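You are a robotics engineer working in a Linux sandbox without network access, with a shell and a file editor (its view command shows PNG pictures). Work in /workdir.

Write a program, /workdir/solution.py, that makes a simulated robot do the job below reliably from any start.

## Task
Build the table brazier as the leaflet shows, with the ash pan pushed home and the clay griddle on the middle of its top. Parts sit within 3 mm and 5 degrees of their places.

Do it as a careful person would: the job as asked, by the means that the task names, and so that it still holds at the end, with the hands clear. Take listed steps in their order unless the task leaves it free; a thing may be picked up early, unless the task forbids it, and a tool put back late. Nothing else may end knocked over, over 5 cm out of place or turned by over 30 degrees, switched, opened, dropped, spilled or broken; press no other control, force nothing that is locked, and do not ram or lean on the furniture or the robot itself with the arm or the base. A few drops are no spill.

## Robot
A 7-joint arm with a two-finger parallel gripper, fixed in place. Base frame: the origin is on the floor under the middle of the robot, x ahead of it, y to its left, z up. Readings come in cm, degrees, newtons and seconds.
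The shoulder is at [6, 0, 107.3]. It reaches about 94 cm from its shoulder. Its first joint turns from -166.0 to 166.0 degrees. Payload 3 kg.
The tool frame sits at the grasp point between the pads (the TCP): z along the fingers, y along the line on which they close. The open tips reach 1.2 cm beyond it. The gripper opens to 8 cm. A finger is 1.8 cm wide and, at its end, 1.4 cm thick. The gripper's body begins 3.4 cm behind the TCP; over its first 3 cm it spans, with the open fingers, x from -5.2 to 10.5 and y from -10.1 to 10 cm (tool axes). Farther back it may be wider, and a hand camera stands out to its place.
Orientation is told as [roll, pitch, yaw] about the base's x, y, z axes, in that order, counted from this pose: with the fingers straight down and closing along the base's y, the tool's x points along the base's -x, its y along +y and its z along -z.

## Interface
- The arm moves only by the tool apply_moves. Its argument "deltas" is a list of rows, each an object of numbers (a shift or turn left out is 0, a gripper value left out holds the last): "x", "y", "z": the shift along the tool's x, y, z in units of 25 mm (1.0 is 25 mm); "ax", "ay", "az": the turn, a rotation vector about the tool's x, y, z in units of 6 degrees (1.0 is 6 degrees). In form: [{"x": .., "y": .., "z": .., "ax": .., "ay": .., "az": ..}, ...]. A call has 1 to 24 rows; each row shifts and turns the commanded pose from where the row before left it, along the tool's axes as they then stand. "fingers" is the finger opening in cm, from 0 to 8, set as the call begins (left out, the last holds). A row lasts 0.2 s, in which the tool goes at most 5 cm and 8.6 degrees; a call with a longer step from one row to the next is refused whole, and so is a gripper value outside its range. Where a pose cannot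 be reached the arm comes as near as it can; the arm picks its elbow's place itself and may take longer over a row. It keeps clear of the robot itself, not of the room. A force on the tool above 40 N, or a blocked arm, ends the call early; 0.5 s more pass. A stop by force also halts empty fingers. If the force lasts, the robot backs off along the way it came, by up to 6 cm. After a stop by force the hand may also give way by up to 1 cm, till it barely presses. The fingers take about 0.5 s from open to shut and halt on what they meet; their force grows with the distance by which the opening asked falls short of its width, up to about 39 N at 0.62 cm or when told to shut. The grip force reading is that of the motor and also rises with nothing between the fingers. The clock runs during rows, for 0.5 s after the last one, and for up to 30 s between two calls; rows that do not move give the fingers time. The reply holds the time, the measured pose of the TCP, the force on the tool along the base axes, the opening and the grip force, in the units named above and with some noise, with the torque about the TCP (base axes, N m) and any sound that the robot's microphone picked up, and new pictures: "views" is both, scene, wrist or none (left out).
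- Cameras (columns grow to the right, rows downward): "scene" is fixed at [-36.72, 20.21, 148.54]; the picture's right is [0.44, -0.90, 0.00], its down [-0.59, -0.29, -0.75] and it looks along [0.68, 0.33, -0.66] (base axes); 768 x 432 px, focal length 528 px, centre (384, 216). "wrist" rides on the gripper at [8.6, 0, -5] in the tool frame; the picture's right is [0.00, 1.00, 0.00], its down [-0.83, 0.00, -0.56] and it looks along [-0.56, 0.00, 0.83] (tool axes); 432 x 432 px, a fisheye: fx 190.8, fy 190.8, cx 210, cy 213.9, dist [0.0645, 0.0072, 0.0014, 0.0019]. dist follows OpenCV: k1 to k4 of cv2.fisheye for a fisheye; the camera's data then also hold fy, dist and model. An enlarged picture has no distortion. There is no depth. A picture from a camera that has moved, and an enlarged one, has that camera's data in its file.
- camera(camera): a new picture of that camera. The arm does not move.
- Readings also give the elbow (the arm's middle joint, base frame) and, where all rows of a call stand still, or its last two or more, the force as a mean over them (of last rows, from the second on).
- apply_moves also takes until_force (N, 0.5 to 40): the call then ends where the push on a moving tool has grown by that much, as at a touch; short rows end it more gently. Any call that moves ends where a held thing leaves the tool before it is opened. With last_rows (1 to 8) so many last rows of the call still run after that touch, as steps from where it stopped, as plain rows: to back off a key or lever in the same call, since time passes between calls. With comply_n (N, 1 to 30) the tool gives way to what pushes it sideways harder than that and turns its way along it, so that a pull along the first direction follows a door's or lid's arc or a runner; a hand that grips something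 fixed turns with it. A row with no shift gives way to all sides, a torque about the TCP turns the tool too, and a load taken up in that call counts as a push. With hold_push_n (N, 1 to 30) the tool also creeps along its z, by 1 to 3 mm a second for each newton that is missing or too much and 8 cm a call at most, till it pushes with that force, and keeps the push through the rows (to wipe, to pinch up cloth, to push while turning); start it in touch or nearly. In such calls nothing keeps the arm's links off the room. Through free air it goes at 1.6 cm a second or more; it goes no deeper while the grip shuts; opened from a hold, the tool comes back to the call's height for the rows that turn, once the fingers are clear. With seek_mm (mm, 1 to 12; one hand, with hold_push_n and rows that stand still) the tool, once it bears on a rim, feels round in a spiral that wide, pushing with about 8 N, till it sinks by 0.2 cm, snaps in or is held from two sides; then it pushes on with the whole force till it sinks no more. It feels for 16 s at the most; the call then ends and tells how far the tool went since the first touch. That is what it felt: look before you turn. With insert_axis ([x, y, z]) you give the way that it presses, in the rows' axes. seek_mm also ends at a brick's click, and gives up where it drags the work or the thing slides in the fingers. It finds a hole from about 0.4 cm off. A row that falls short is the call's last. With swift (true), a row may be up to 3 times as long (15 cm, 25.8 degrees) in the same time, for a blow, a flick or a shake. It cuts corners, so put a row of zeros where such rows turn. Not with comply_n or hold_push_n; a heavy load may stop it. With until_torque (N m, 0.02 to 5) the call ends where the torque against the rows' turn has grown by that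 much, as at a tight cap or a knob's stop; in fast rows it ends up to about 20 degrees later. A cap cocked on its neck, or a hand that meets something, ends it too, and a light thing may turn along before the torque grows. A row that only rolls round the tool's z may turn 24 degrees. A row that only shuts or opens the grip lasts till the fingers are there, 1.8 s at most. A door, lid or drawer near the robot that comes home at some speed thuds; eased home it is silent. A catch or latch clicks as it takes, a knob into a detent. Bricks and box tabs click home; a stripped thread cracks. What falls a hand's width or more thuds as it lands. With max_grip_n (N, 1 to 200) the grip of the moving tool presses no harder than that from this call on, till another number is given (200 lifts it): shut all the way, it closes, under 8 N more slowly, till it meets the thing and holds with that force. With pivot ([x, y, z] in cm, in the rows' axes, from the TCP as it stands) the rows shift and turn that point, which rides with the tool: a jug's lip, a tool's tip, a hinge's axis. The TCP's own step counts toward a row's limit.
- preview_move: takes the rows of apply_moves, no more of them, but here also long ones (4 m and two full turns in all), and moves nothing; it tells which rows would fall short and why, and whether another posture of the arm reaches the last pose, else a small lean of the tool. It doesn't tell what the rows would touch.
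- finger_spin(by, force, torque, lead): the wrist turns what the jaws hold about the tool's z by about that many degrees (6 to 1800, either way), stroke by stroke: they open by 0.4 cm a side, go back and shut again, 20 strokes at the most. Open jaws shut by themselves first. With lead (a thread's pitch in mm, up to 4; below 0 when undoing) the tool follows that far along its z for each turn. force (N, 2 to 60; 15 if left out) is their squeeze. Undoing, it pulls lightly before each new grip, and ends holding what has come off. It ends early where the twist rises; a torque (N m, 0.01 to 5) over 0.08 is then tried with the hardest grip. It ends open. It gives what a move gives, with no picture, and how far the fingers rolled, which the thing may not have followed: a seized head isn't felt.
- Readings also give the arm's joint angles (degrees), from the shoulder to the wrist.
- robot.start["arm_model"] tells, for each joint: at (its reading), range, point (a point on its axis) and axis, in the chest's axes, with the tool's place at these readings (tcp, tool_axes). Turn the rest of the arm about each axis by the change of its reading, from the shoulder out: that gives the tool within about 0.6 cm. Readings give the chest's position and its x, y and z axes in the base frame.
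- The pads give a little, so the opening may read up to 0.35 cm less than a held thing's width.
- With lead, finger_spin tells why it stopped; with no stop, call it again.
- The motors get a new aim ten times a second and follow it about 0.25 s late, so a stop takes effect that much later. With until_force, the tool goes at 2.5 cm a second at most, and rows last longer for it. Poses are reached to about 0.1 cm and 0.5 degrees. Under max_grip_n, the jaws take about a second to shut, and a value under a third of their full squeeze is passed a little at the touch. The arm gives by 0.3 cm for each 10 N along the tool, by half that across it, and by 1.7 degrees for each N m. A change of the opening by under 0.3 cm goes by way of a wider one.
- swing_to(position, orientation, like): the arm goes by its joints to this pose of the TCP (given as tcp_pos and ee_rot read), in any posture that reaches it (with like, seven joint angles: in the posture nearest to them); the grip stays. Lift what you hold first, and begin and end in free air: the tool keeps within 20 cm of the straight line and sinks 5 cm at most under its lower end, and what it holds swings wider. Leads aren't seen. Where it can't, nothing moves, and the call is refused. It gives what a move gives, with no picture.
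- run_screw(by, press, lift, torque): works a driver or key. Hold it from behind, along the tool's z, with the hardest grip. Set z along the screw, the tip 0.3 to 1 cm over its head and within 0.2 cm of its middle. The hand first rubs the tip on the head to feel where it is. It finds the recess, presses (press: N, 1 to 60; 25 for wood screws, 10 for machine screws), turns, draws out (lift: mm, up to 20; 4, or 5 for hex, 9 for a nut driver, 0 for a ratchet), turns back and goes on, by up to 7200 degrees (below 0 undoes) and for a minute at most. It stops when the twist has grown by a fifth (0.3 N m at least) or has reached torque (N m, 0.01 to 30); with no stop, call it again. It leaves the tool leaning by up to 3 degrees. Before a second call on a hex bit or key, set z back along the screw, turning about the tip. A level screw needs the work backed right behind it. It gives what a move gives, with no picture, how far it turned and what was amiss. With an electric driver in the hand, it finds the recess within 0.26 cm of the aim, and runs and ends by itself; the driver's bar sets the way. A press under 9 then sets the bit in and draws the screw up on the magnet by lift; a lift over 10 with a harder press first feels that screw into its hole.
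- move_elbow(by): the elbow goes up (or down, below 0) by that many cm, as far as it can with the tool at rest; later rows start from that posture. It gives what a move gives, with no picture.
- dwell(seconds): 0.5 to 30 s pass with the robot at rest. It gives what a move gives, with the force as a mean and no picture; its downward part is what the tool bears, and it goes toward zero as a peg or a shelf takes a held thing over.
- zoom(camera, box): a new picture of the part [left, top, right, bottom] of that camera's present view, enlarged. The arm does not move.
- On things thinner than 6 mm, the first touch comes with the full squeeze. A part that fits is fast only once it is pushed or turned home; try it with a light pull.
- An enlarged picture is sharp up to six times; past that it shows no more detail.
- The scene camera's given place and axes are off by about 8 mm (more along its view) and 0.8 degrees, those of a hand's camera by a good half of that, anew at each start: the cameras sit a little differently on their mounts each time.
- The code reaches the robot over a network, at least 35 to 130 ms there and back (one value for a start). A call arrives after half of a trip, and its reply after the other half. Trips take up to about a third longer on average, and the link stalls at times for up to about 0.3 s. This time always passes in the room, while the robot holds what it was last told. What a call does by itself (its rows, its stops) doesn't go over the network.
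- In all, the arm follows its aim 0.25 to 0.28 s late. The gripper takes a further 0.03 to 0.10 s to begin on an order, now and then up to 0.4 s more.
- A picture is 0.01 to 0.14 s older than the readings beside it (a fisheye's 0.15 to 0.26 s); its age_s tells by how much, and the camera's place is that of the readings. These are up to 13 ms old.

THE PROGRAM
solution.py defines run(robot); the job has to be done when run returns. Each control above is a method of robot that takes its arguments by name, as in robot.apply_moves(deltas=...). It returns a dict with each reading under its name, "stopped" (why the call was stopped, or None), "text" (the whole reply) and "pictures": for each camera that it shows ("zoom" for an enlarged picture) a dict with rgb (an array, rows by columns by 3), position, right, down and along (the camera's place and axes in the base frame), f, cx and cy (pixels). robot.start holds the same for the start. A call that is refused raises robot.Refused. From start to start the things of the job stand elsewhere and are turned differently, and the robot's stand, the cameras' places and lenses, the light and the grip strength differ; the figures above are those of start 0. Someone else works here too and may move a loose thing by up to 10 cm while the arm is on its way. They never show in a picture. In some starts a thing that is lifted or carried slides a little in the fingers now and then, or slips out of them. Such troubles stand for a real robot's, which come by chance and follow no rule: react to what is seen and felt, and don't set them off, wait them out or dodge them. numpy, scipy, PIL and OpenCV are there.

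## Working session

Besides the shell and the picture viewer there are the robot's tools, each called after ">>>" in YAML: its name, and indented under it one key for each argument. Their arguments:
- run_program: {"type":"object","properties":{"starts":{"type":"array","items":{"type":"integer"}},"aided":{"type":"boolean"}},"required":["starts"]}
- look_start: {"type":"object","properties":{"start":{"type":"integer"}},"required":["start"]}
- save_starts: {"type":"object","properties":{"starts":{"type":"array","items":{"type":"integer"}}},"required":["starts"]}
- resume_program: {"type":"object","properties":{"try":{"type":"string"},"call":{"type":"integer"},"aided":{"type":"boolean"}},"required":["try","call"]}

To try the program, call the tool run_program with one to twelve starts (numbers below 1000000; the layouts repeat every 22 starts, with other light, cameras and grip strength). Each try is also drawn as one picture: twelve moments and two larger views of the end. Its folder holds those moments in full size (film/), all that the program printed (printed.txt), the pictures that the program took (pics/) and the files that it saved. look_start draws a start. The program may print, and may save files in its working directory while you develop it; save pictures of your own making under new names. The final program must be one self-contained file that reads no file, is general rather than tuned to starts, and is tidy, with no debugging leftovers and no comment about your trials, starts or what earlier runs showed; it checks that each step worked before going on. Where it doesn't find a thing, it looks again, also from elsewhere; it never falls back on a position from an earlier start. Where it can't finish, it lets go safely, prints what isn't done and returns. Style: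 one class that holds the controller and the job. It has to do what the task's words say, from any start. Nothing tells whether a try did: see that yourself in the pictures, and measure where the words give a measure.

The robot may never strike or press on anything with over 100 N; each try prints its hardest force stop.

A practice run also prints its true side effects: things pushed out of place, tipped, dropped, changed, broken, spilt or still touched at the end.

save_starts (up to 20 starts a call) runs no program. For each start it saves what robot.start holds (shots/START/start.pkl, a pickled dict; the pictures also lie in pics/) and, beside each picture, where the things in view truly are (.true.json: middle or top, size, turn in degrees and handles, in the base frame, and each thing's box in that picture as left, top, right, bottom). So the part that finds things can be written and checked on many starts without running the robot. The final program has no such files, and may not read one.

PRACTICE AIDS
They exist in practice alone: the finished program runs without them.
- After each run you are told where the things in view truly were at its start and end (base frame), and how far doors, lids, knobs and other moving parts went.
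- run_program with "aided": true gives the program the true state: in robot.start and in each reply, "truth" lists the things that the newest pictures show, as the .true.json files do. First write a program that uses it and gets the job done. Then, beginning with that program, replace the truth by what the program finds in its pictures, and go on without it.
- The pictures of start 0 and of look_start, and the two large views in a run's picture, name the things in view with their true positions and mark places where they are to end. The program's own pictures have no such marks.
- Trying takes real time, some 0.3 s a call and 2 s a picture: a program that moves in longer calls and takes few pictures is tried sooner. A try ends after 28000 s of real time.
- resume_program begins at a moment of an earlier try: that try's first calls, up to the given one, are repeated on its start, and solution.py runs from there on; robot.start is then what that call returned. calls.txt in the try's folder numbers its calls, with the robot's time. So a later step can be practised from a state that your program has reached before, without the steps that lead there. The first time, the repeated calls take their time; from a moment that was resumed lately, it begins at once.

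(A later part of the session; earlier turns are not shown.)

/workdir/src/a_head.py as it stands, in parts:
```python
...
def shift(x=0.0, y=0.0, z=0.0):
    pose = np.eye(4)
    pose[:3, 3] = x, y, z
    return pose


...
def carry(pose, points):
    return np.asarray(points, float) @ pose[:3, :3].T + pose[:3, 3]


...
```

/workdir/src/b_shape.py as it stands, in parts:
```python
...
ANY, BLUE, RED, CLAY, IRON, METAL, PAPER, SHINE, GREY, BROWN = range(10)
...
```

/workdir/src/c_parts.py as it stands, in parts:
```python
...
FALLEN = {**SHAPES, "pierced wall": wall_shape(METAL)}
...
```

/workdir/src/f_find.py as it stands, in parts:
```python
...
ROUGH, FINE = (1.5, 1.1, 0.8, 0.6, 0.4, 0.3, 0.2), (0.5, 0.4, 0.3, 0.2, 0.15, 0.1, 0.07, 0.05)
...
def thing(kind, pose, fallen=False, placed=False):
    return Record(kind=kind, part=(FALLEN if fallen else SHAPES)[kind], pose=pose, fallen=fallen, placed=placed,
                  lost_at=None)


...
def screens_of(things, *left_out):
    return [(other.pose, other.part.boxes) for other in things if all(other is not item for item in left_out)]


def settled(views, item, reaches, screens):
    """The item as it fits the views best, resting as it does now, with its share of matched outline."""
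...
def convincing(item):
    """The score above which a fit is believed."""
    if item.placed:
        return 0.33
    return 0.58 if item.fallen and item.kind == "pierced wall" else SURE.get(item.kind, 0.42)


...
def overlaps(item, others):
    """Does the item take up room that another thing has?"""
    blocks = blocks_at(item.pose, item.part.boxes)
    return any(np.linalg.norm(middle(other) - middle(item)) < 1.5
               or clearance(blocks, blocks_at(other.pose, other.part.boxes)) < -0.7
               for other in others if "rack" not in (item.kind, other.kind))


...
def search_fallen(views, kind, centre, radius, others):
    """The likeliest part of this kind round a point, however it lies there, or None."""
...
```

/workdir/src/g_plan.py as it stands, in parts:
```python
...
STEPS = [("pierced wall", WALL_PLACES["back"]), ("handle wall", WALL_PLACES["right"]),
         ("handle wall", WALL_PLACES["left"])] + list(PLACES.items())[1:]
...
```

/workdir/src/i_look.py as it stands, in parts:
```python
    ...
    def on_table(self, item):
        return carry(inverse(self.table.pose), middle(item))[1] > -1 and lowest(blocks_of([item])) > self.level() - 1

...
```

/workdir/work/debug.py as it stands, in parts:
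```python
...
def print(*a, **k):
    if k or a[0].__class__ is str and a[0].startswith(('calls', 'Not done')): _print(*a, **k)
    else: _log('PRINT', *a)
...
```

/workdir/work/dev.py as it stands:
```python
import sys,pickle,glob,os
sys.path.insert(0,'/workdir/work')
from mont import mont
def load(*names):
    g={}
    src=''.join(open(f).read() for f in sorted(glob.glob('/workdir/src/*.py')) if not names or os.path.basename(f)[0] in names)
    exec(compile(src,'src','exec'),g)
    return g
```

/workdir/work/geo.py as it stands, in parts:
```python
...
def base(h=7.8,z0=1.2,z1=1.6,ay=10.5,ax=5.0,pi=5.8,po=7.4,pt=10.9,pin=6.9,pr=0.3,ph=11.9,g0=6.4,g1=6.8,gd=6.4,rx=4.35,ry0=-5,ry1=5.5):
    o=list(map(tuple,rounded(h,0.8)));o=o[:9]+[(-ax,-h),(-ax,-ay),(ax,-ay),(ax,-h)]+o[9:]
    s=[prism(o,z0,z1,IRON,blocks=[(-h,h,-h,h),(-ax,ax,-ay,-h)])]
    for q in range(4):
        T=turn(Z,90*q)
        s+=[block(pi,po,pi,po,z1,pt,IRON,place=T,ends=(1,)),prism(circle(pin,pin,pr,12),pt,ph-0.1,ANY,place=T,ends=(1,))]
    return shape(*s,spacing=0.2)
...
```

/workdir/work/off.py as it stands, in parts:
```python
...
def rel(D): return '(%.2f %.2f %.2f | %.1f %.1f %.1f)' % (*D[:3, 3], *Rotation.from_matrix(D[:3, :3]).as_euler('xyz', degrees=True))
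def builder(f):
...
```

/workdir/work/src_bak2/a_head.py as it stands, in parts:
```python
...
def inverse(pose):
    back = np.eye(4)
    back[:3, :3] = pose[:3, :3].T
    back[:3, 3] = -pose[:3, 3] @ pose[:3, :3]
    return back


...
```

```bash
cd /workdir/runs/088_start609 && ls | tail -30 | tr '\n' ' '; ls pics | tail -80 | head -60 | tr '\n' ' '; cat /workdir/src/f_find.py
```

```text
film.png log.txt pics printed.txt solution.py state110.pkl state114.pkl state137.pkl state140.pkl state164.pkl state172.pkl state175.pkl state189.pkl state20.pkl state230.pkl state234.pkl state250.pkl state263.pkl state286.pkl state298.pkl state322.pkl state334.pkl state358.pkl state370.pkl state393.pkl state405.pkl state47.pkl state50.pkl state77.pkl state80.pkl 393_wrist.json 393_wrist.png 395_wrist.json 395_wrist.png 397_wrist.json 397_wrist.png 399_wrist.json 399_wrist.png 401_wrist.json 401_wrist.png 403_wrist.json 403_wrist.png 406_wrist.json 406_wrist.png 408_wrist.json 408_wrist.png 410_wrist.json 410_wrist.png 413_wrist.json 413_wrist.png 415_wrist.json 415_wrist.png 417_wrist.json 417_wrist.png 419_wrist.json 419_wrist.png 421_wrist.json 421_wrist.png 423_wrist.json 423_wrist.png 425_wrist.json 425_wrist.png 428_wrist.json 428_wrist.png 430_wrist.json 430_wrist.png 432_wrist.json 432_wrist.png 434_wrist.json 434_wrist.png 436_wrist.json 436_wrist.png 438_wrist.json 438_wrist.png 440_wrist.json 440_wrist.png 443_wrist.json 443_wrist.png 445_wrist.json 445_wrist.png 447_wrist.json 447_wrist.png 450_wrist.json 450_wrist.png 452_wrist.json 452_wrist.png 454_wrist.json 454_wrist.png 457_wrist.json 457_wrist.png 

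# ---------------------------------------------------------------- finding the parts

ROUGH, FINE = (1.5, 1.1, 0.8, 0.6, 0.4, 0.3, 0.2), (0.5, 0.4, 0.3, 0.2, 0.15, 0.1, 0.07, 0.05)
FLAT, IN_SLOT, PROPPED = (3, 3, 0.01, 0, 0, 20), (3, 2, 0.01, 0.4, 0, 10), (3, 3, 1, 10, 8, 20)
BUILT_IN, ANYHOW = (0.3, 0.3, 0.3, 1.5, 1.5, 3), (2, 2, 2, 15, 15, 15)
SLOT = np.array([[(-7.5, -0.8, -0.1), (7.5, 0.8, 1.4)]])
NEXT_SLOTS = [shift(x) for x in (0, -1.5, 1.5)]      # the grate looks much the same one slot on
IN_RACK = shift(z=RACK_FLOOR)
HANDLE_ON_TOP, ON_HANDLE = shift(0, 4.35, 2.43) @ turn(X, 105), shift(0, -7, 0.14) @ turn(X, -75.3)
SURE = {"base": 0.6, "pierced wall": 0.48, "ash pan": 0.33, "pot frame": 0.5, "griddle": 0.5, "grate": 0.5}
RESTS = {"base": [(np.eye(4), 360)], "ash pan": [(shift(y=-4.65), 360)], "grate": [(np.eye(4), 180)],
         "pot frame": [(np.eye(4), 90)], "griddle": [(np.eye(4), 180)], "draught wall": [(IN_RACK, 180)],
         "handle wall": [(HANDLE_ON_TOP, 360)]}


def thing(kind, pose, fallen=False, placed=False):
    return Record(kind=kind, part=(FALLEN if fallen else SHAPES)[kind], pose=pose, fallen=fallen, placed=placed,
                  lost_at=None)


def become(item, other):
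    item.part, item.pose, item.placed, item.fallen = other.part, other.pose, other.placed, other.fallen


def middle(item):
    return carry(item.pose, (item.part.boxes.min((0, 1)) + item.part.boxes.max((0, 1))) / 2)


def points_of(item):
    return carry(item.pose, item.part.points)


def lies(item):
    return item.kind.endswith("wall") and slant(item.pose[:3, 2]) > 30


def lies_flat(item):
    return abs(item.pose[2, 1]) > 0.9


def screens_of(things, *left_out):
    return [(other.pose, other.part.boxes) for other in things if all(other is not item for item in left_out)]


def settled(views, item, reaches, screens):
    """The item as it fits the views best, resting as it does now, with its share of matched outline."""
    result = thing(item.kind, item.pose, item.fallen, item.placed)
    part, freedom, pivot = result.part, FLAT, shift(*middle(item))
    if item.placed or item.fallen:
        freedom = ANYHOW if item.fallen else BUILT_IN
    elif lies(item):
        freedom, pivot = PROPPED, item.pose @ shift(z=WALL_HEIGHT / 2) @ turn(X, -90)
    elif item.kind.endswith("wall"):
        part, freedom, pivot = cornered(part), IN_SLOT, item.pose
        screens = screens + [(item.pose, SLOT)]
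    result.pose, _ = fit(views, part, item.pose, freedom, reaches, screens, pivot)
    share, result.count = support(views, result.part, result.pose, screens)
    tint = tinted(views, result.part, result.pose, screens)
    if item.kind == "pierced wall" and (item.fallen or item.placed):      # it mirrors what is round it
        share, tint = 0.7 * share + 0.3 * support(views, VENTS, result.pose, screens)[0], tint + 0.25
    result.score = share * result.count / (result.count + 15) * ramp(tint, 0, 0.7)
    return result


def convincing(item):
    """The score above which a fit is believed."""
    if item.placed:
        return 0.33
    return 0.58 if item.fallen and item.kind == "pierced wall" else SURE.get(item.kind, 0.42)


def rocked(views, item, screens):
    """The fit of a fallen item, tipped this way and that about its edges till it gets no better."""
    size = np.ptp(item.part.boxes, axis=(0, 1))
    sides = np.eye(3)[np.argsort(size)[1:]]
    while item.fallen and item.score < 0.75:
        centre = carry(inverse(item.pose), middle(item))
        edges = [(shift(*centre + end * size * across), along)
                 for along, across in (sides, sides[::-1]) for end in (0.5, -0.5)]
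        guesses = [item.pose @ edge @ turn(along, angle) @ inverse(edge)
                   for edge, along in edges for angle in (10, -10, 22, -22)]
        best = max((settled(views, thing(item.kind, guess, True), ROUGH[2:] + FINE[4:6], screens) for guess in guesses),
                   key=lambda fitted: fitted.score)
        if best.score < item.score + 0.02:
            break
        item = best
    return item


def in_fingers(views, item, pads, screens):
    """The pose of a held item, which may have turned about the pads or slid between them."""
    edge_on = item.grip.width < 0.5
    part = cornered(item.part) if edge_on else item.part
    down = unit(pads[:3, :3] @ (pads[2, :3] * (-1, 0, -1)))
    near, far = ([view for view in views if view.name == name] for name in ("wrist", "scene"))
    clues = [(near, part, True), (far, item.part, not edge_on)] + [(far, VENTS, False)] * (item.kind == "pierced wall")

    def attempt(guess, reaches, seen=views):
        pose, _ = fit(seen, part, guess, item.grip.play, reaches, screens, pads)
        away, turned = gap(pose @ inverse(item.pose) @ pads, pads)
        shares, counts = np.transpose([support(group, marks, pose, screens, evenly) for group, marks, evenly in clues])
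        change = away / 8 + turned / 50
        doubt = min(change, 0.08) + change / 6 + edge_on * np.clip(turned - 1, 0, 2) / 25
        return np.average(shares, weights=np.minimum(counts, 60) + 1) - doubt / (1 + edge_on * (counts[1] > 60)), pose

    tried = [attempt(item.pose, reaches) for reaches in (FINE, FINE[3:], FINE[5:])]
    if max(score for score, _ in tried) < 0.78:
        moves = list(product((0,), (0,), (0, 3, -3, 6, -6, 10, -10, 15, -15, 22, -22, 30, -30)))
        moves += product((0.7, 1.4, 2.1, 2.8), (0,), (0, 7, -7, 16, -16))
        facing = far if edge_on and support(far, item.part, item.pose, screens)[1] > 60 else []
        if facing:
            moves += product((0, 1.2), (1, -1), (0, 8, -8, 18, -18))
        across, seat = np.cross(down, pads[:3, 1]), inverse(pads) @ item.pose
        guesses = [shift(*slid * down + side * across) @ pads @ turn(Y, angle) @ seat for slid, side, angle in moves]
        rough = [attempt(guess, (0.8, 0.6, 0.4, 0.3, 0.15, 0.08), facing or views) for guess in guesses]
        rough.sort(key=lambda fitted: -fitted[0])
        tried += [attempt(pose, reaches) for _, pose in rough[:3] for reaches in (FINE, FINE[4:])]
    return max(tried, key=lambda fitted: fitted[0])[1]


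def through(lens, views):
    """The views with their cameras shifted on the mount."""
    return [Record(**{**vars(view), "camera": view.camera @ lens}) for view in views]


def true_up(view, base, screens):
    """Corrects the place of a view's camera by the base, whose pose is known. Tells whether that went well."""
    start, best = view.camera, (0, view.camera)
    for pitch, yaw in sorted(product(np.arange(-2, 2.1, 0.5), repeat=2), key=np.linalg.norm):
        view.camera = start @ turn(X, pitch) @ turn(Y, yaw)
        view.camera = view.camera @ fit([view], base.part, base.pose, np.zeros(6), ROUGH[1:] + FINE[4:], screens,
                                        lens_freedom=(0.5, 0.5, 1, 1, 1, 0.7))[1]
        share, count = support([view], base.part, base.pose, screens)
        if count > 60 and share > best[0]:
            best = share, view.camera
        if best[0] > 0.78:
            break
    share, view.camera = best
    return share > 0.5


def twins(item):
    """Poses in which a part looks nearly as it does in this one."""
    if item.kind == "griddle":
        moves = [turn(Z, angle) for angle in range(0, 180, 12)]
    elif item.kind == "base":
        moves = QUARTERS
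    elif item.kind == "grate":
        moves = [quarter @ slot for quarter in QUARTERS[:2] for slot in NEXT_SLOTS]
    elif item.kind.endswith("wall") and item.fallen:
        moves = [shift(z=WALL_HEIGHT / 2) @ turn(axis, 180) @ shift(z=-WALL_HEIGHT / 2) for axis in (0 * X, X, Y, Z)]
    elif item.kind == "handle wall" and lies(item):
        about = shift(*middle(item))
        return [about @ quarter @ inverse(about) @ item.pose for quarter in QUARTERS]
    elif item.kind == "handle wall":
        moves = QUARTERS[::2]
    elif item.kind == "ash pan":
        moves = [np.eye(4), shift(y=12) @ turn(Z, 180)]
    else:
        moves = QUARTERS[:1]
    return [item.pose @ move for move in moves]


def nearest(views, point, count):
    """The views that show a point best."""
    def remoteness(view):
        local = carry(inverse(view.camera), point)
        shown = in_picture(view, local, project(view, local), 25) and local[1] <= 0.3 * local[2]
        return np.linalg.norm(local) + 100 * (not shown)
    return sorted(views, key=remoteness)[:count]


def overlaps(item, others):
    """Does the item take up room that another thing has?"""
    blocks = blocks_at(item.pose, item.part.boxes)
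    return any(np.linalg.norm(middle(other) - middle(item)) < 1.5
               or clearance(blocks, blocks_at(other.pose, other.part.boxes)) < -0.7
               for other in others if "rack" not in (item.kind, other.kind))


def best_of(views, kind, guesses, others, fallen=False):
    """The best of the fits that begin at these guesses, or None."""
    screens = screens_of(others)

    def ranked(poses, reaches):
        items = [thing(kind, pose, fallen) for pose in poses]
        items = [settled(nearest(views, middle(item), 4), item, reaches, screens) for item in items]
        return sorted((item for item in items if fallen and item.score > 0.72 or not overlaps(item, others)),
                      key=lambda item: -item.score)

    first = ranked(guesses, ROUGH)[:4 if fallen else 2]
    if first and first[0].score < 0.7:
        first += [rocked(nearest(views, middle(item), 4), item, screens) for item in first if fallen]
    second = ranked([pose for item in first for pose in twins(item)], ROUGH[1:] + FINE[4:6])
    return second[0] if second else None


def table_edge(views, base, screens):
    """The table, found by its front edge, which runs along before the base."""
    part = SHAPES["table"]
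    poses = [fit(views, part, base.pose @ turn(Z, yaw) @ shift(y=y), (0, 2, 0, 0, 0, 5), ROUGH + FINE[4:], screens)[0]
             for y in np.arange(-29, -10, 2.5) for yaw in (0, -7, 7)]
    return thing("table", max(poses, key=lambda pose: np.prod(support(views, part, pose, screens))))


def search(views, kind, centre, radius, others):
    """The likeliest part of this kind round a point on the table, or None."""
    wide = [view for view in views if view.dist is not None]
    screens = screens_of([other for other in others if other.kind != "rack"])
    guesses = [pose for rest, period in RESTS.get(kind, ())
               for pose in likely_poses(wide, SHAPES[kind], rest, np.arange(0, period, 10), centre, radius, screens)]
    racked = [other for other in others if other.kind.endswith("wall") and not lies(other) and not other.placed]
    for wall in racked[:1]:
        level = shift(*wall.pose[:3, 3]) @ turn(Z, heading(wall.pose[:3, 0]))
        for half in QUARTERS[::2]:
            if kind == "rack":
                guesses += [level @ half @ shift(0, -slot, -RACK_FLOOR) for slot in RACK_SLOTS]
            elif kind.endswith("wall"):
                guesses += [level @ shift(y=y) @ half for y in np.arange(-12, 12.1, 1.2) if abs(y) > 2]
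    if kind.endswith("wall"):
        guesses += [rack.pose @ shift(0, slot, RACK_FLOOR) @ half for rack in others if rack.kind == "rack"
                    for slot in RACK_SLOTS for half in QUARTERS[::2]]
    if kind == "base":
        guesses += [pose @ turn(Z, angle) for pose in guesses[:3] for angle in range(10, 90, 10)]
    return best_of(views, kind, guesses, others)


def leaning_poses(others):
    """Poses in which a wall stands in the rack or leans on one that does."""
    poses = [rack.pose @ shift(0, slot, RACK_FLOOR) for rack in others if rack.kind == "rack" for slot in RACK_SLOTS]
    for wall in (other for other in others if other.kind.endswith("wall") and not lies(other)):
        for half, foot, away in product(QUARTERS[::2], (0, RACK_TOP - RACK_FLOOR), np.arange(1.5, 8.6, 1)):
            angle = max(np.arctan2(away, WALL_HEIGHT - foot), np.arcsin(away / WALL_HEIGHT))
            poses.append(wall.pose @ half @ shift(0, away + 2 * SHEET, foot) @ turn(X, np.degrees(angle)))
    return poses


def vented_poses(view, count=3):
    """Poses of the pierced wall that go with the likeliest double rows of spots in a view."""
    grey = view.rgb.mean(-1)
    ring = np.array([np.roll(grey, step, (0, 1)) for step in np.round(circle(0, 0, 3.7, 12)).astype(int)])
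    contrast = np.abs(cv2.GaussianBlur(grey, (0, 0), 0.7) - np.median(ring, 0)) - 1.5 * ring.std(0)
    spots = np.argwhere((contrast == cv2.dilate(contrast, np.ones((5, 5)))) & (contrast > 4))[:, ::-1]
    spots = spots[np.linalg.norm(spots - (view.cx, view.cy), axis=1) < 1.05 * view.f]
    if len(spots) < 8:
        return []
    lens = np.array([(view.f, 0, view.cx), (0, view.f, view.cy), (0, 0, 1)])
    rays = cv2.fisheye.undistortPoints(spots[None].astype(float), lens, np.array(view.dist))[0]
    tree = KDTree(rays)
    near = tree.query(rays, 7)[1]
    origin, along, up = np.array([(rays[n[0]], rays[a] - rays[n[0]], rays[b] - rays[n[0]])
                                  for n in near for a in n[1:] for b in n[1:] if a != b]).transpose(1, 0, 2)[:, :, None]
    columns, rows = np.tile(np.arange(-3, 4), 2)[:, None], np.repeat((0, 1), 7)[:, None]
    misses, partners = tree.query(origin + columns * along + rows * up)
    hits = ramp(misses / np.minimum(*np.linalg.norm([along, up], axis=3)), 0.5, 0.1)
    hits *= np.abs(np.sum(unit(along) * unit(up), 2)) < 0.85
    poses = []
    for n in np.argsort(-hits.sum(1))[:count]:
        if hits[n].sum() > 7:
            _, turns, shifts, _ = cv2.solvePnPGeneric(HOLES[hits[n] > 0], rays[partners[n, hits[n] > 0]],
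                                                      np.eye(3), None, flags=cv2.SOLVEPNP_IPPE)
            poses += [view.camera @ nudge(np.r_[offset[:, 0], angles[:, 0]]) for angles, offset in zip(turns, shifts)]
    return [pose @ flip for pose in poses if np.isfinite(pose).all()
            for flip in (np.eye(4), shift(z=12.5) @ turn(X, 180))]


def search_fallen(views, kind, centre, radius, others):
    """The likeliest part of this kind round a point, however it lies there, or None."""
    part = FALLEN[kind]
    tint = GREY if part.tints[0] == METAL else part.tints[0]
    kin = {BLUE: (BLUE,), RED: (RED, CLAY), CLAY: (RED, CLAY)}.get(tint, (ANY, IRON, METAL, PAPER))

    def akin(solid):
        return solid.boxes[np.isin(solid.box_owners, solid.owners[np.isin(solid.tints, kin)])]

    alike = [(other.pose, akin(other.part)) for other in others if other.kind != "rack"]
    wide = [view for view in views if view.dist is not None]
    guesses = tumbled_poses(wide, part, UPRIGHT if kind.endswith("wall") else np.eye(4), tint, centre, radius,
                            screens_of(others), alike)
    if kind.endswith("wall"):
        guesses += [pose for pose in leaning_poses(others) if np.linalg.norm(pose[:2, 3] - centre[:2]) < radius + 6]
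    if kind == "pierced wall":
        guesses += [pose for view in wide for pose in vented_poses(view) if -3 < pose[2, 3] - centre[2] < 25]
    return best_of(views, kind, guesses, others, fallen=True)
```

View /workdir/runs/088_start609/d038_again.jpg

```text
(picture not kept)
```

```bash
cd /workdir/src && cat i_look.py
```

```text
    # ------------------------------------------------------------ looking

    def view_of(self, picture, name):
        seat = shift(*picture["position"])
        seat[:3, :3] = Rotation.from_matrix(np.c_[picture["right"], picture["down"], picture["along"]]).as_matrix()
        if name == "wrist":
            self.bias = inverse(self.reading()) @ seat @ inverse(CAMERA_MOUNT)
        boxes = hand_boxes(self.reply["grip_width"])
        rgb = cv2.GaussianBlur((picture["rgb"] * self.gains[name]).astype(np.float32), (0, 0), 0.7)
        return Record(rgb=rgb, name=name, seat=seat, f=picture["f"], cx=picture["cx"], cy=picture["cy"],
                      dist=picture.get("dist"), cone=np.cos(np.radians(61)), camera=seat @ self.lenses[name],
                      hand=(self.tool(), np.delete(boxes, [3, 4], 0) if name == "wrist" else boxes))

    def first_view(self, name):
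        return self.view_of(self.robot.start["pictures"][name], name)

    def balance(self, view, patch):
        """Takes out a camera's colour cast by a grey patch, whose pose is given."""
        points = carry(inverse(view.camera) @ patch, list(product(np.linspace(-1, 1, 9), np.linspace(-4, 4, 17), [0])))
        logs = np.median(np.log(sample(view.rgb, project(view, points)[None])[0] + 6), 0)
        self.gains[view.name] *= np.exp(np.clip(NEUTRAL - logs + logs[1], -0.15, 0.15))

    def enlarge(self, view, points):
        """An enlargement round these points, as a list of one view or none."""
        local = carry(inverse(view.camera), points)
        pixels = project(view, local)
        pixels = pixels[in_picture(view, local, pixels, 0)]
        if len(pixels) < 2:
            return []
        size = np.array(view.rgb.shape[1::-1])
        half = np.clip(np.ptp(pixels, axis=0).max() / 2 + 10, 36, 160)
        centre = np.clip((pixels.min(0) + pixels.max(0)) / 2, half, size - half)
        box = [int(value) for value in np.r_[centre - half, centre + half]]
        return [self.view_of(self.robot.zoom(camera=view.name, box=box)["pictures"]["zoom"], view.name)]

    def look(self, *targets):
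        """The hand camera's view, and an enlargement of each set of points."""
        self.rest(views="wrist")
        view = self.view_of(self.reply["pictures"]["wrist"], "wrist")
        return [view] + [close for points in targets for close in self.enlarge(view, points)]

    def stance(self, target, distance, azimuth, elevation):
        """The tool pose from which the hand camera sees a point well clear of the fingers."""
        bearing = heading(target - self.arm.points[0]) + azimuth
        return (shift(*target) @ turn(Z, bearing) @ turn(Y, elevation - 65) @ DOWN @ turn(Y, -25)
                @ shift(z=-distance) @ turn(Y, 25) @ shift(*-CAMERA_MOUNT[:3, 3]))

    def look_round(self, target, stances, *targets):
        """Views of a point from those of the stances that the arm can take."""
        views = []
        for stance in stances:
            pose = self.stance(target, *stance)
            if self.ease([[pose]], 8, blocks_of(self.others()))[0] > 0.7:
                self.travel(pose)
                views += self.look(*targets)
        return views

    def find_base(self):
        scene = self.robot.start["pictures"]["scene"]
        aim = scene["position"] + np.multiply(scene["along"], (TABLE_GUESS - scene["position"][2]) / scene["along"][2])
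        first = self.first_view("wrist")
        hand_face = first.seat @ inverse(CAMERA_MOUNT) @ shift(2.3, 0, -5) @ turn(Y, 90)
        self.balance(first, hand_face)
        for swing, radius in ((0, 50), (-25, 55), (25, 45), (-55, 50), (55, 50)):
            self.travel(self.aloft(heading(aim - self.arm.points[0]) + swing, radius), fingers=8.0)
            views = self.look()
            base = search(views, "base", np.r_[self.tool()[:2, 3], TABLE_GUESS], 28, [])
            if base and base.score > SURE["base"]:
                return base, views
        raise RuntimeError("the base is nowhere to be seen")

    def calibrate(self):
        """Measures the base, and with it how the cameras sit. Gives the views that it took."""
        self.base, views = self.find_base()
        base = self.base
        for view in views[0], self.first_view("scene"):
            self.balance(view, base.pose @ shift(z=FLOOR))
        leaflet = thing("leaflet", base.pose @ LEAFLET)
        self.things = [base, leaflet]
        stances = ((23, 80, 62), (22, 0, 85), (26, 0, 48), (23, -80, 62))
        close = self.look_round(carry(base.pose, (0, 0, 7)), stances, points_of(base))
        fits = [fit(close, base.part, pose, (2, 2, 2, 0, 0, 10), ROUGH + FINE, [],
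                    lens_freedom=(0.5, 0.5, 0.5, 1, 1, 1)) for pose in twins(base)]
        shares = [support(through(lens, close), base.part, pose, [])[0] for pose, lens in fits]
        if max(shares) < SURE["base"]:
            raise RuntimeError("the base could not be measured")
        base.pose, lens = fits[np.argmax(shares)]
        self.lenses["wrist"] = self.lenses["wrist"] @ lens
        views = through(lens, views + close)
        self.table = table_edge([view for view in views[1:] if view.dist is not None], base, screens_of([base]))
        leaflet.pose, _ = fit(views, leaflet.part, base.pose @ LEAFLET, (2, 2, 0.1, 3, 0.1, 3), (2.5, 2) + ROUGH,
                              screens_of([base]))
        return views

    def missing(self):
        kinds = list(KIT)
        for kind in self.done + [item.kind for item in self.things]:
            if kind in kinds:
                kinds.remove(kind)
        return kinds

    def on_table(self, item):
        return carry(inverse(self.table.pose), middle(item))[1] > -1 and lowest(blocks_of([item])) > self.level() - 1

    def spot(self, views, centre, radius, strictness):
        """Adds those of the missing parts that the views show."""
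        wide = [view for view in views if view.dist is not None]
        for kind in self.missing() if wide else ():
            item = search(wide, kind, centre, radius, self.others())
            if item and item.score > strictness * convincing(item) and self.on_table(item):
                self.things.append(item)

    def survey(self, views):
        """Looks over the table until the whole kit is found."""
        for spots, strictness in zip(SURVEYS, (1, 0.9, 0.7)):
            if self.missing():
                for x, y, *stance in spots:
                    views = views + self.look_round(carry(self.base.pose, (x, y, 0)), [stance])
                self.spot(views, carry(self.base.pose, (10, 3, 0)), 45, strictness)

    def viewpoint(self, item, tried):
        """The stance that shows most of an item, and from a side that was not yet tried."""
        target, points = middle(item), points_of(item)[::7]
        for distances, elevations in ((20, 26), (45, 60, 75)), ((28, 34, 42), (35, 50)):
            options = [self.stance(target, *stance) for stance in product(distances, range(-90, 91, 30), elevations)]
            merits = np.minimum(self.ease([[pose] for pose in options], 8, blocks_of(self.others())), 1.4)
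            if merits.max() > 0.6:
                break
        for n, pose in enumerate(options):
            eye = carry(pose, CAMERA_MOUNT[:3, 3])
            seen = 1 - hidden(points, eye, screens_of(self.others(item))).mean()
            fresh = min([np.linalg.norm(unit(eye - target) - unit(old - target)) for old in tried] + [0.6])
            facing = min(abs(unit(eye - target) @ item.pose[:3, 1]), 0.4) if item.kind.endswith("wall") else 0
            merits[n] += 3 * (seen + fresh + facing) - np.linalg.norm(eye - target) / 20 - 9 * (merits[n] < 0.6)
        return options[int(np.argmax(merits))]

    def remeasure(self, item, views, radius=0):
        """Corrects an item's pose from fresh views, searching this far round it too. Tells whether it was found."""
        others = self.others(item)
        screens, guesses = screens_of(others), [item]
        if item.kind == "grate" and not item.placed:
            guesses += [thing(item.kind, item.pose @ slot, item.fallen) for slot in NEXT_SLOTS[1:]]
        if radius:
            guesses += filter(None, [search(views, item.kind, np.r_[middle(item)[:2], self.level()], radius, others)])
        fits = [settled(views, guess, ROUGH[2:] + FINE[3:], screens) for guess in guesses]
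        fits[0] = rocked(views, fits[0], screens)
        found = max(fits, key=lambda fitted: fitted.score + 0.04 * (fitted is fits[0]))
        if lies(found) and (item.lost_at is not None or found is not fits[0]):      # its two faces look much the same
            flipped = [settled(views, thing(item.kind, pose, True), ROUGH[2:] + FINE[3:], screens)
                       for pose in twins(thing(item.kind, found.pose, True))[1:]]
            found = max([found] + flipped, key=lambda fitted: fitted.score - 0.04 * (fitted is not found))
        latest = settled([view for view in views if np.array_equal(view.seat, views[-1].seat)], found, (), screens)
        faint = 0.4 if item.kind == "pierced wall" and not item.fallen else 0.8
        if found.score < convincing(found) or latest.count > 40 and latest.score < faint * convincing(found):
            return False
        become(item, found)
        return True

    def locate(self, item, place):
        """Looks at an item and corrects its pose. Gives the views.

        What has fallen, or was put on the base and seems out of place, is looked at from a second side.
        """
        views, tried = [], []
        for _ in range(4):
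            before = middle(item)
            self.travel(self.viewpoint(item, tried))
            views += self.look(points_of(item))
            tried.append(views[-1].camera[:3, 3])
            if np.linalg.norm(middle(item) - middle(self.base)) < 22:
                self.follow_base(views)
            if item.fallen and len(tried) < 2:
                continue
            if not self.remeasure(item, views, 0 if item.placed and len(tried) < 2 else 14):
                views = views[-2:]
            elif np.linalg.norm(middle(item) - before) > 4:
                tried = []
            elif len(tried) > 1 or not item.placed or self.offset(item, place) > 1.5 or self.at_home(item, place):
                for other in filter(lies, self.others(item)):
                    if np.linalg.norm(middle(other) - middle(item)) < 15:
                        self.remeasure(other, views)
                item.lost_at, self.mirages = None, []
                return views
        self.dropped = item
        raise RuntimeError(f"the {item.kind} is not where it was")

    def find_again(self):
        """Looks round for the item that has fallen or is lost, however it may lie now, and at what it may have moved.

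        Where an earlier find proved false, the search begins once more at the place where the item was lost.
        """
        item, self.dropped = self.dropped, None
        self.things, views, best = self.others(item), [], None
        if item.lost_at is not None:
            self.mirages.append(middle(item))
        centre = np.r_[middle(item)[:2], self.level()] if item.lost_at is None else item.lost_at
        centre = centre + max(4 - carry(inverse(self.table.pose), centre)[1], 0) * self.table.pose[:3, 1]

        def credit(fitted):
            refuted = sum(np.linalg.norm(middle(fitted) - mirage) < 2 for mirage in self.mirages)
            remote = max(np.linalg.norm(middle(fitted)[:2] - centre[:2]) - 10, 0)
            return fitted.score - 0.05 * fitted.fallen - 0.1 * refuted - remote / 100

        for stances, radius in zip(SEARCH_STANCES, (14, 24)):
            views += self.look_round(centre + 5 * Z, stances)
            if not views:
                continue
            self.follow_base(views)
            others = self.others()
            found = [seek(views, item.kind, centre, radius, others) for seek in (search, search_fallen)]
            for place in (place for kind, place in STEPS[len(self.done):][:2] if kind == item.kind):
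                pose = self.base.pose @ place @ shift(y=-PAN_SHORT * (item.kind == "ash pan"))
                built_in = thing(item.kind, pose, placed=True)
                found.append(settled(views, built_in, ROUGH[1:] + FINE[3:], screens_of(others)))
            found = [find for find in found if find and self.on_table(find) and find.score > convincing(find)]
            best = max(found, key=credit, default=None)
            if best and (credit(best) > convincing(best) + 0.05 or radius > 20):
                best.lost_at = centre
                self.things.append(best)
                break
        for other in self.others(self.base, best) if views else ():
            if np.linalg.norm(middle(other) - centre) < 24 and other.kind in KIT:
                self.remeasure(other, views)

    def from_afar(self, item):
        """The fixed camera's view of an item, trued up on the base, as a list of one view or none."""
        base = self.base
        points = np.r_[points_of(item), points_of(base)]
        views = self.enlarge(self.first_view("scene"), np.r_[points + 2 * Z, points - 2 * Z])
        views = [view for view in views if true_up(view, base, screens_of(self.things, base))]
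        for view in views:
            self.lenses["scene"] = inverse(view.seat) @ view.camera
        return views

    def follow_base(self, views):
        """Corrects the pose of the base, and of all that is built on it."""
        base, screens = self.base, screens_of(self.things, self.base)
        latest = [view for view in views if view.dist is not None][-1:]
        pose, _ = fit(views, base.part, base.pose, (0.3, 0.3, 0.03, 0, 0, 1), ROUGH[3:] + FINE[3:], screens)
        share, count = support(latest, base.part, pose, screens)
        if share < 0.4 and count > 150:
            rough = [fit(latest, base.part, base.pose @ shift(x, y), FLAT, (2.5, 2) + ROUGH + FINE[4:], screens)[0]
                     for x, y in product(np.arange(-9, 10, 3), repeat=2)]
            shares, counts = np.transpose([support(latest, base.part, guess, screens) for guess in rough])
            shares *= counts > max(150, count / 2)
            pose = rough[np.argmax(shares)] if shares.max() > max(share + 0.15, 0.45) else base.pose
        moved = pose @ inverse(base.pose)
        for item in self.things:
            if item.placed or item is base:
                item.pose = moved @ item.pose

    def sight(self, over_base=True):
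        """Measures how the held item sits in the fingers, and the base in the same pictures."""
        item, tool = self.held, self.tool()
        posts = points_of(self.base)[self.base.part.points[:, 2] > POST_TOP - 0.2]
        views = self.look(np.r_[points_of(item), posts]) if over_base else self.look()
        tool = self.tool()
        item.pose = tool @ item.in_hand
        if over_base:
            self.follow_base(views)
            views += self.from_afar(item)
        item.pose = in_fingers(views, item, tool @ shift(z=PAD), screens_of(self.things, item))
        item.in_hand = inverse(tool) @ item.pose
        return views
```

```bash
cd /workdir/src && cat d_vision.py; cat ../work/off.py
```

```text
# ---------------------------------------------------------------- pictures

NEUTRAL = np.array([0.06, 0, -0.02])           # the logarithms of red, green and blue in what counts as grey


def ramp(value, none, full):
    return np.clip((value - none) / (full - none), 0, 1)


def tint_maps(rgb):
    """For each tint, how well the colours go with it, from 0 to 1."""
    logs = np.log(rgb + 6.0)
    red, yellow = logs[..., 0] - logs[..., 1], logs[..., 1] - logs[..., 2]
    light = rgb.mean(-1)
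    grey = ramp(red, 0.30, 0.18) * ramp(red, -0.25, -0.12) * ramp(yellow, 0.24, 0.14)
    maps = {ANY: np.ones_like(red),
            BLUE: ramp(-red - yellow, 0.05, 0.35),
            RED: ramp(red - yellow, 0.15, 0.4) * ramp(red, 0.3, 0.55),
            CLAY: ramp(red, 0.30, 0.42) * ramp(red - yellow, 0.65, 0.45) * ramp(red - yellow, -0.15, 0.0),
            IRON: grey * ramp(light, 165, 125),
            GREY: grey,
            BROWN: ramp(red, 0.18, 0.28) * ramp(red - yellow, -0.08, 0.02) * ramp(light, 160, 125),
            METAL: np.maximum(grey, 0.35),
            PAPER: ramp(yellow, 0.19, 0.12) * ramp(np.abs(red), 0.25, 0.15) * ramp(light, 120, 160),
            SHINE: ramp(np.abs(yellow), 0.24, 0.14) * ramp(red, 0.25, 0.15) * ramp(light, 80, 125)}
    return np.stack([maps[tint] for tint in sorted(maps)], -1).astype(np.float32)


def project(view, points):
    """Pixels of points that are given in the camera's frame."""
    x, y, z = np.moveaxis(points, -1, 0)
    if view.dist is None:
        scale = view.f / np.maximum(z, 1e-3)
    else:
        radius = np.maximum(np.hypot(x, y), 1e-9)
        angle = np.arctan2(radius, z)
        scale = view.f * angle * np.polyval([*view.dist[::-1], 1], angle * angle) / radius
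    return np.stack([view.cx + scale * x, view.cy + scale * y], -1)


def in_picture(view, points, pixels, margin):
    height, width = view.rgb.shape[:2]
    u, v = np.moveaxis(pixels, -1, 0)
    inside = (u > margin) & (v > margin) & (u < width - margin - 1) & (v < height - margin - 1)
    return inside & (points[..., 2] > view.cone * np.linalg.norm(points, axis=-1))


def sample(image, pixels):
    pixels = pixels.astype(np.float32)
    return cv2.remap(image, pixels[..., 0], pixels[..., 1], cv2.INTER_LINEAR,
                     borderMode=cv2.BORDER_REPLICATE)


def crossed(boxes, eye, points):
    """For each point and box: does the box stand between the point and the eye?"""
    ray = (eye - points).astype(np.float32)
    ray[np.abs(ray) < 1e-6] = 1e-6
    enter, leave = np.float32(0.004), np.float32(1)
    for axis in range(3):
        a, b = ((boxes[:, side, axis].astype(np.float32) - points[:, axis, None].astype(np.float32))
                / ray[:, axis, None] for side in (0, 1))
        enter, leave = np.maximum(enter, np.minimum(a, b)), np.minimum(leave, np.maximum(a, b))
    return enter < leave


def hidden(points, eye, screens):
    """Which points the screens (pairs of pose and boxes) hide from the eye."""
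    result = np.zeros(len(points), bool)
    for pose, boxes in screens:
        back = inverse(pose)
        result |= crossed(boxes, carry(back, eye), carry(back, points)).any(1)
    return result


def outline(view, camera, part, pose, screens):
    """The points of a part that make up its outline in a view: numbers, pixels, outward normals, pixels per cm."""
    to_camera = inverse(camera) @ pose
    eye = inverse(to_camera)[:3, 3]
    sight = eye - part.points
    faces = (np.sum(sight * part.first, 1) > 0) != (np.sum(sight * part.second, 1) > 0)
    index = np.flatnonzero(faces)
    points = carry(to_camera, part.points[index])
    index = index[in_picture(view, points, project(view, points), 4)]
    covered = crossed(part.boxes, eye, part.points[index]) & (part.owners[index, None] != part.box_owners)
    index = index[~covered.any(1)]
    index = index[~hidden(carry(pose, part.points[index]), camera[:3, 3], screens)]
    points = part.points[index]
    pixels = project(view, carry(to_camera, points))
    along = project(view, carry(to_camera, points + 0.02 * part.tangents[index])) - pixels
    normals = unit(along[:, ::-1] * (1, -1))
    out = np.cross(part.tangents[index], unit(sight[index]))
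    out *= np.sign(np.sum(out * (part.first[index] + part.second[index]), 1))[:, None]
    step = np.sum((project(view, carry(to_camera, points + 0.02 * unit(out))) - pixels) * normals, 1)
    return index, pixels, normals * np.sign(step)[:, None], np.maximum(np.abs(step) / 0.02, 1e-3)


def find_edges(view, pixels, normals, tints, reach):
    """Looks across an outline for the step from the part's tint to another.

    Gives each step's offset along the normal (pixels) and how clear it is (0 to 1).
    """
    span = int(np.ceil(min(reach.max(), 60))) + 4
    steps = np.arange(-span, span + 1.0)
    lines = pixels[:, None] + steps[None, :, None] * normals[:, None]
    side = 1.2 * (normals[:, ::-1] * (1, -1))[:, None]
    colours = sum(sample(view.rgb, lines + k * side) for k in (-1, 0, 1)) / 3
    own = np.take_along_axis(tint_maps(colours), tints[:, None, None], 2)[..., 0]
    slope = np.linalg.norm(colours[:, 2:] - colours[:, :-2], axis=2)
    before, here, after = slope[:, 1:-3], slope[:, 2:-2], slope[:, 3:-1]
    inner = np.max([own[:, :-6], own[:, 1:-5], own[:, 2:-4] * (tints == SHINE)[:, None]], 0)
    outer = np.where((tints == ANY)[:, None], 0.5, np.minimum(own[:, 6:], own[:, 5:-1]))
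    clear = here ** 2 / (here ** 2 + 18.0 ** 2) * inner * (1 - 0.6 * outer)
    clear *= (here >= before) & (here > after)
    offsets = steps[3:-3] + 0.5 * (before - after) / np.minimum(before + after - 2 * here, -1e-6)
    near = np.exp(-(steps[3:-3] / reach[:, None]) ** 2) * (np.abs(steps[3:-3]) <= reach[:, None] + 1)
    best = np.argmax(clear * near * np.sqrt(here), 1)[:, None]
    pick = lambda values: np.take_along_axis(values, best, 1)[:, 0]
    return np.clip(pick(offsets), -span, span), pick(clear * (near > 0))


def match(view, camera, part, pose, screens, reach):
    """Pairs a part's outline with the edges in a view, up to `reach` cm from it.

    Enamel mirrors at a grazing angle, so there its tint does not count.
    """
    index, pixels, normals, scale = outline(view, camera, part, pose, screens + [view.hand])
    if len(index) < 3:
        return None
    sight = unit(carry(inverse(pose), camera[:3, 3]) - part.points[index])
    facing = np.maximum(np.sum(sight * part.first[index], 1), np.sum(sight * part.second[index], 1))
    tints = np.where((facing < 0.2) & np.isin(part.tints[index], (BLUE, RED)), ANY, part.tints[index])
    offsets, clear = find_edges(view, pixels, normals, tints, np.maximum(reach * scale, 2.5))
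    return Record(index=index, pixels=pixels, normals=normals, scale=scale, offsets=offsets, clear=clear)


def support(views, part, pose, screens, evenly=False):
    """The share of a part's visible outline that lies on edges, and the number of points in that outline.

    With `evenly`, the small solids of the part count for about as much as the large ones.
    """
    found = [m for m in (match(view, view.camera, part, pose, screens, 0.1) for view in views) if m]
    if not found:
        return 0.0, 0
    hits = np.concatenate([(m.clear > 0.12) & (np.abs(m.offsets) < np.maximum(1.1, 0.06 * m.scale)) for m in found])
    owners = np.concatenate([part.owners[m.index] for m in found])
    return float(np.average(hits, weights=1 / (np.bincount(owners)[owners] + 25) if evenly else None)), len(hits)


def fit(views, part, pose, freedom, reaches, screens, pivot=None, lens_freedom=None):
    """Moves a part until its outline lies on the edges in the views.

    `freedom` tells how far (cm, degrees) it may well be off along and about the axes of `pivot`.
    With `lens_freedom`, the camera's seat on the hand is corrected too. Gives both results.
    """
    pivot = pose if pivot is None else pivot
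    spread = np.r_[freedom, np.zeros(6) if lens_freedom is None else lens_freedom]
    stiffness = 1 / np.maximum(spread * np.tile(np.repeat([1, np.pi / 180], 3), 2), 1e-6) ** 2
    local, state = inverse(pivot) @ pose, np.zeros(12)
    for reach in reaches:
        pose = pivot @ nudge(state[:6]) @ local
        square, pull = np.diag(stiffness), -stiffness * state
        for view in views:
            camera = view.camera @ nudge(state[6:])
            m = match(view, camera, part, pose, screens, reach)
            if m is None:
                continue
            world = carry(pose, part.points[m.index])
            points = carry(inverse(camera), world)
            slope = np.stack([np.sum((project(view, points + 1e-3 * axis) - m.pixels) * m.normals, 1)
                              for axis in np.eye(3)], 1) / 1e-3
            own = slope @ camera[:3, :3].T @ pivot[:3, :3]
            own *= np.abs(own) > 0.1 * np.linalg.norm(own, axis=1, keepdims=True)      # so slight a pull is mostly blur
            lever = carry(inverse(pivot), world) - state[:3]
            rows = np.c_[own, np.cross(lever, own), -slope, -np.cross(points, slope)]
            weight = m.clear / (1 + (m.offsets / np.maximum(0.5 * reach * m.scale, 0.8)) ** 2) ** 2
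            weight /= 3 + (m.scale * (0.03 + 0.4 * reach)) ** 2
            square += rows.T @ (rows * weight[:, None])
            pull += rows.T @ (weight * m.offsets)
        state += np.linalg.solve(square, pull)
    return pivot @ nudge(state[:6]) @ local, nudge(state[6:])


def filling(part):
    """Points inside a part, with their tints and their weights."""
    inside, owners = [], []
    for (low, high), owner in zip(part.boxes, part.box_owners):
        counts = np.maximum(1, np.round((high - low) / 0.7)).astype(int)
        lattice = np.stack(np.meshgrid(*[(np.arange(n) + 0.5) / n for n in counts]), -1).reshape(-1, 3)
        inside.append(low + lattice * (high - low))
        owners += [owner] * len(lattice)
    tints = part.tints[np.searchsorted(part.owners, owners)]
    weights = np.bincount(tints)[tints] ** -0.8 * np.select([tints == ANY, tints == METAL], [0.001, 0.4], 1)
    return np.concatenate(inside), tints, weights / weights.sum()


def tinted(views, part, pose, screens):
    """How well the colours where a part should show go with its tints, from 0 to 1."""
    inside, tints, weights = (values[::3] for values in filling(part))
    unlike = tints[:, None] != part.tints[np.searchsorted(part.owners, part.box_owners)]
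    points, total, seen = carry(pose, inside), 0.0, 1e-3
    for view in views:
        local, eye = carry(inverse(view.camera), points), view.camera[:3, 3]
        pixels = project(view, local)
        covered = np.any(crossed(part.boxes, carry(inverse(pose), eye), inside) & unlike, 1)
        vote = weights * in_picture(view, local, pixels, 1) * ~(covered | hidden(points, eye, screens + [view.hand]))
        total += vote @ tint_maps(sample(view.rgb, pixels[None]))[0, np.arange(len(tints)), tints]
        seen += vote.sum()
    return total / seen


def stencil(part, rest):
    """Points that should show a resting part's tints, and, weighted below zero, points that should not."""
    inside, tints, weights = filling(part)
    inside = carry(rest, inside)
    around = (inside[:, None] + 1.1 * np.array([X, Y, -X, -Y])).reshape(-1, 3)
    free = np.ones(len(around), bool)
    for height in (-0.6, 0, 0.6):
        local = carry(inverse(rest), around + height * Z)[:, None]
        free &= ~np.all((local > part.boxes[:, 0] - 0.4) & (local < part.boxes[:, 1] + 0.4), 2).any(1)
    against = np.repeat(weights, 4)[free]
    return (np.r_[inside, around[free]], np.r_[tints, np.repeat(tints, 4)[free]],
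            np.r_[weights, -0.5 * against / against.sum()])


def uncovered(view, screens):
    """1 for the pixels that show none of the screens, else 0."""
    mask = np.ones(view.rgb.shape[:2], np.float32)
    lattice = np.array(list(product((0, 0.5, 1), repeat=3)))
    for pose, boxes in screens:
        for low, high in boxes:
            points = carry(inverse(view.camera) @ pose, low + lattice * (high - low))
            pixels = project(view, points[points[:, 2] > 0])
            if len(pixels) > 2:
                cv2.fillConvexPoly(mask, cv2.convexHull(np.round(pixels).astype(np.int32)), 0)
    return mask


def agreement(views, maps, grid, tint, screens=None):
    """How well the views agree that the points of a grid have a tint. `maps` has each view's tints and mask."""
    total, seen = 0.3 * np.log(0.2), 0.3
    for view, (tints, mask) in zip(views, maps):
        local = carry(inverse(view.camera), grid)
        pixels = project(view, local)
        vote = sample(mask, pixels) * in_picture(view, local, pixels, 1)
        if screens:
            vote *= ~hidden(grid.reshape(-1, 3), view.camera[:3, 3], screens).reshape(vote.shape)
        total, seen = total + vote * np.log(0.1 + sample(tints[..., tint], pixels)), seen + vote
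    return (np.exp(total / seen) - 0.1).astype(np.float32)


def likely_poses(views, part, rest, yaws, centre, radius, screens, count=20):
    """Places round `centre` at which the views agree on a part's tints, the best first."""
    cell, storey = 0.4, 0.8
    points, tints, weights = stencil(part, rest)
    half = int(np.linalg.norm(points[:, :2], axis=1).max() / cell) + 2
    cells = int(radius / cell)
    line = np.arange(-cells - half, cells + half + 1) * cell
    storeys = (points[:, 2] // storey).astype(int)
    maps = [(tint_maps(view.rgb), uncovered(view, screens + [view.hand])) for view in views]
    layers = []
    for number, tint in set(zip(storeys, tints)):
        chosen = (storeys == number) & (tints == tint)
        grid = np.stack(np.meshgrid(line, line, points[chosen, 2].mean()), -1)[:, :, 0] + centre
        layers.append((agreement(views, maps, grid, tint), chosen))
    peaks = []
    for yaw in yaws:
        spots = np.round(carry(turn(Z, yaw), points)[:, :2] / cell).astype(int) + half
        score = 0
        for layer, chosen in layers:
            mask = np.zeros((2 * half + 1, 2 * half + 1), np.float32)
            np.add.at(mask, (spots[chosen, 1], spots[chosen, 0]), weights[chosen])
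            score = score + cv2.matchTemplate(layer, mask, cv2.TM_CCORR)
        for row, column in np.argwhere((score == cv2.dilate(score, np.ones((5, 5)))) & (score > 0.1)):
            place = centre + cell * np.array([column - cells, row - cells, 0])
            peaks.append((score[row, column], yaw, place))
    kept = []
    for score, yaw, place in sorted(peaks, key=lambda peak: -peak[0]):
        if all(np.linalg.norm(place - other) > 1.5 or abs(wrap(yaw - angle)) > 16 for angle, other in kept):
            kept.append((yaw, place))
            if len(kept) == count:
                break
    return [shift(*place) @ turn(Z, yaw) @ rest for yaw, place in kept]


def tumbled_poses(views, part, rest, tint, centre, radius, screens, alike, count=24):
    """Poses at any slant in which a flat part fills the room where the views agree on its tint, the best first.

    `alike` are the screens that have this tint themselves.
    """
    cell = 0.6
    points, _, weights = stencil(part, rest)
    inside, around = (np.flatnonzero(chosen) for chosen in (weights > 0.1 * weights.max(), weights < 0))
    index = np.r_[inside[::len(inside) // 36 + 1], around[::len(around) // 24 + 1]]
    points, weights = points[index], np.where(weights[index] > 0, 1, -0.7)
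    middle_point = points[weights > 0].mean(0)
    rim = int(np.linalg.norm(points - middle_point, axis=1).max() / cell) + 2
    line = np.arange(-int(radius / cell) - rim, int(radius / cell) + rim + 1) * cell
    floor = np.stack(np.meshgrid(line, line, 0), -1)[:, :, 0] + centre
    maps = [(tint_maps(view.rgb), uncovered(view, alike + [view.hand])) for view in views]
    room = np.array([agreement(views, maps, floor + z * Z, tint, screens) for z in np.arange(0.1, 17, cell)])
    room = np.pad(room, ((rim, rim), (0, 0), (0, 0)))
    seeds = ndimage.uniform_filter(room, (1, 5, 5))
    cells = np.argwhere(seeds[:, rim:-rim:2, rim:-rim:2] > 0.15) * (1, 2, 2) + (0, rim, rim)
    cells = cells[np.argsort(-seeds[tuple(cells.T)])[:2500]]
    turns = [turn(Z, towards) @ turn(Y, tilt) @ turn(Z, yaw) for tilt in range(0, 91, 10) for yaw in range(0, 180, 15)
             for towards in np.linspace(0, 360, 1 + int(28 * np.sin(np.radians(tilt))), endpoint=False)]
    strides = np.array(room.strides) // room.itemsize
    steps = np.array([np.round(carry(pose, points - middle_point)[:, [2, 1, 0]] / cell).astype(int) @ strides
                      for pose in turns])
    scores = np.array([room.ravel()[start + steps] @ weights.astype(np.float32) for start in cells @ strides])
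    kept = []
    for best in np.argsort(-scores.ravel())[:3000]:
        (z, row, column), pose = cells[best // len(turns)], turns[best % len(turns)]
        pose = shift(*floor[row, column] + (0.1 + (z - rim) * cell) * Z) @ pose
        if len(kept) < count and all(np.linalg.norm(pose[:3, 3] - other[:3, 3]) > 2
                                     or np.abs(np.diag(pose.T @ other)[:3]).min() < 0.93 for other in kept):
            kept.append(pose)
    return [pose @ shift(*-middle_point) @ rest for pose in kept]


import sys,glob,pickle,time,re,numpy as np
from dev import load
M=load(); globals().update({k:v for k,v in M.items() if not k.startswith('__')})
START=pickle.load(open('/workdir/shots/0/start.pkl','rb'))
def rel(D): return '(%.2f %.2f %.2f | %.1f %.1f %.1f)' % (*D[:3, 3], *Rotation.from_matrix(D[:3, :3]).as_euler('xyz', degrees=True))
def builder(f):
    d=pickle.load(open(glob.glob(f)[0],'rb')); views,st=d if isinstance(d,tuple) else ([],d)
    views=[Record(**dict(v,rgb=v['rgb'].astype(np.float32))) for v in views]
    b=Builder(Record(start=START,Refused=RuntimeError)); vars(b).update(st['rest']); b.lenses=st['lenses']; b.bias=np.eye(4)
    b.things=[Record(part=(FALLEN if t.get('fallen') else SHAPES)[t['kind']], **{k:(Record(**v) if isinstance(v,dict) else v) for k,v in t.items()}) for t in st['things']]
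    for t in b.things: t.fallen=getattr(t,'fallen',False); t.lost_at=getattr(t,'lost_at',None)
    b.base=b.things[0]; b.table.pose=st.get('table',b.base.pose@shift(y=-18.9)); b.held=next((t for t,h in zip(b.things,st['held']) if h),None)
    for k,p in STEPS[:len(b.done)]: b.base.part=joined(b.base.part,SHAPES[k],p)
    if views: put(b,views[0].hand[0],5.15)
    return b,views
def put(b,T,w=8):
    b.reply={'tcp_pos':T[:3,3],'ee_rot':Rotation.from_matrix((T@DOWN)[:3,:3]).as_euler('xyz',degrees=True),'grip_width':w,'joint angles':np.degrees(postures(b.arm,T)[0][0])}
```

```bash
cd /workdir/work && cat > e40.py <<'E'
from off import *
b,views=builder('/workdir/runs/088_start609/d038_again.pkl')
print(len(views),[t.kind for t in b.things], b.done)
B=b.base.pose
others=b.things
centre=carry(B,(-5,0,0))
kind='pot frame'
part=FALLEN[kind]; print(part.tints[0], RED, CLAY)
scr=screens_of(others)
# a good guess
for g in [shift(-2,1.5,11.9),shift(-2.5,2,12.2),shift(-3,1,12)]:
    it=settled(views,thing(kind,B@g,True),ROUGH+FINE[4:],scr)
    print(rel(inverse(B)@it.pose),it.score,it.count, overlaps(it,others), b.on_table(it))
print(STEPS[-2], convincing(it))
f=search_fallen(views,kind,centre,24,others)
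print(f and (rel(inverse(B)@f.pose),f.score))
E
python3 e40.py
```

```text
6 ['base', 'leaflet', 'griddle', 'rack'] ['pierced wall', 'handle wall', 'handle wall', 'draught wall', 'ash pan', 'grate']
2 2 3
(-2.27 2.10 10.86 | -0.1 0.1 -1.0) 0.9103722443079147 2752 False True
(-2.27 2.10 10.86 | -0.1 0.1 -1.0) 0.9107336465486086 2752 False True
(-2.27 2.09 10.86 | -0.1 0.1 -1.0) 0.9110950487893025 2752 False True
('pot frame', array([[ 1. ,  0. ,  0. ,  0. ],
       [ 0. ,  1. ,  0. ,  0. ],
       [ 0. ,  0. ,  1. , 10.9],
       [ 0. ,  0. ,  0. ,  1. ]])) 0.5
('(-8.06 2.34 5.15 | 23.5 87.4 22.9)', np.float64(0.29270833333333335))
```

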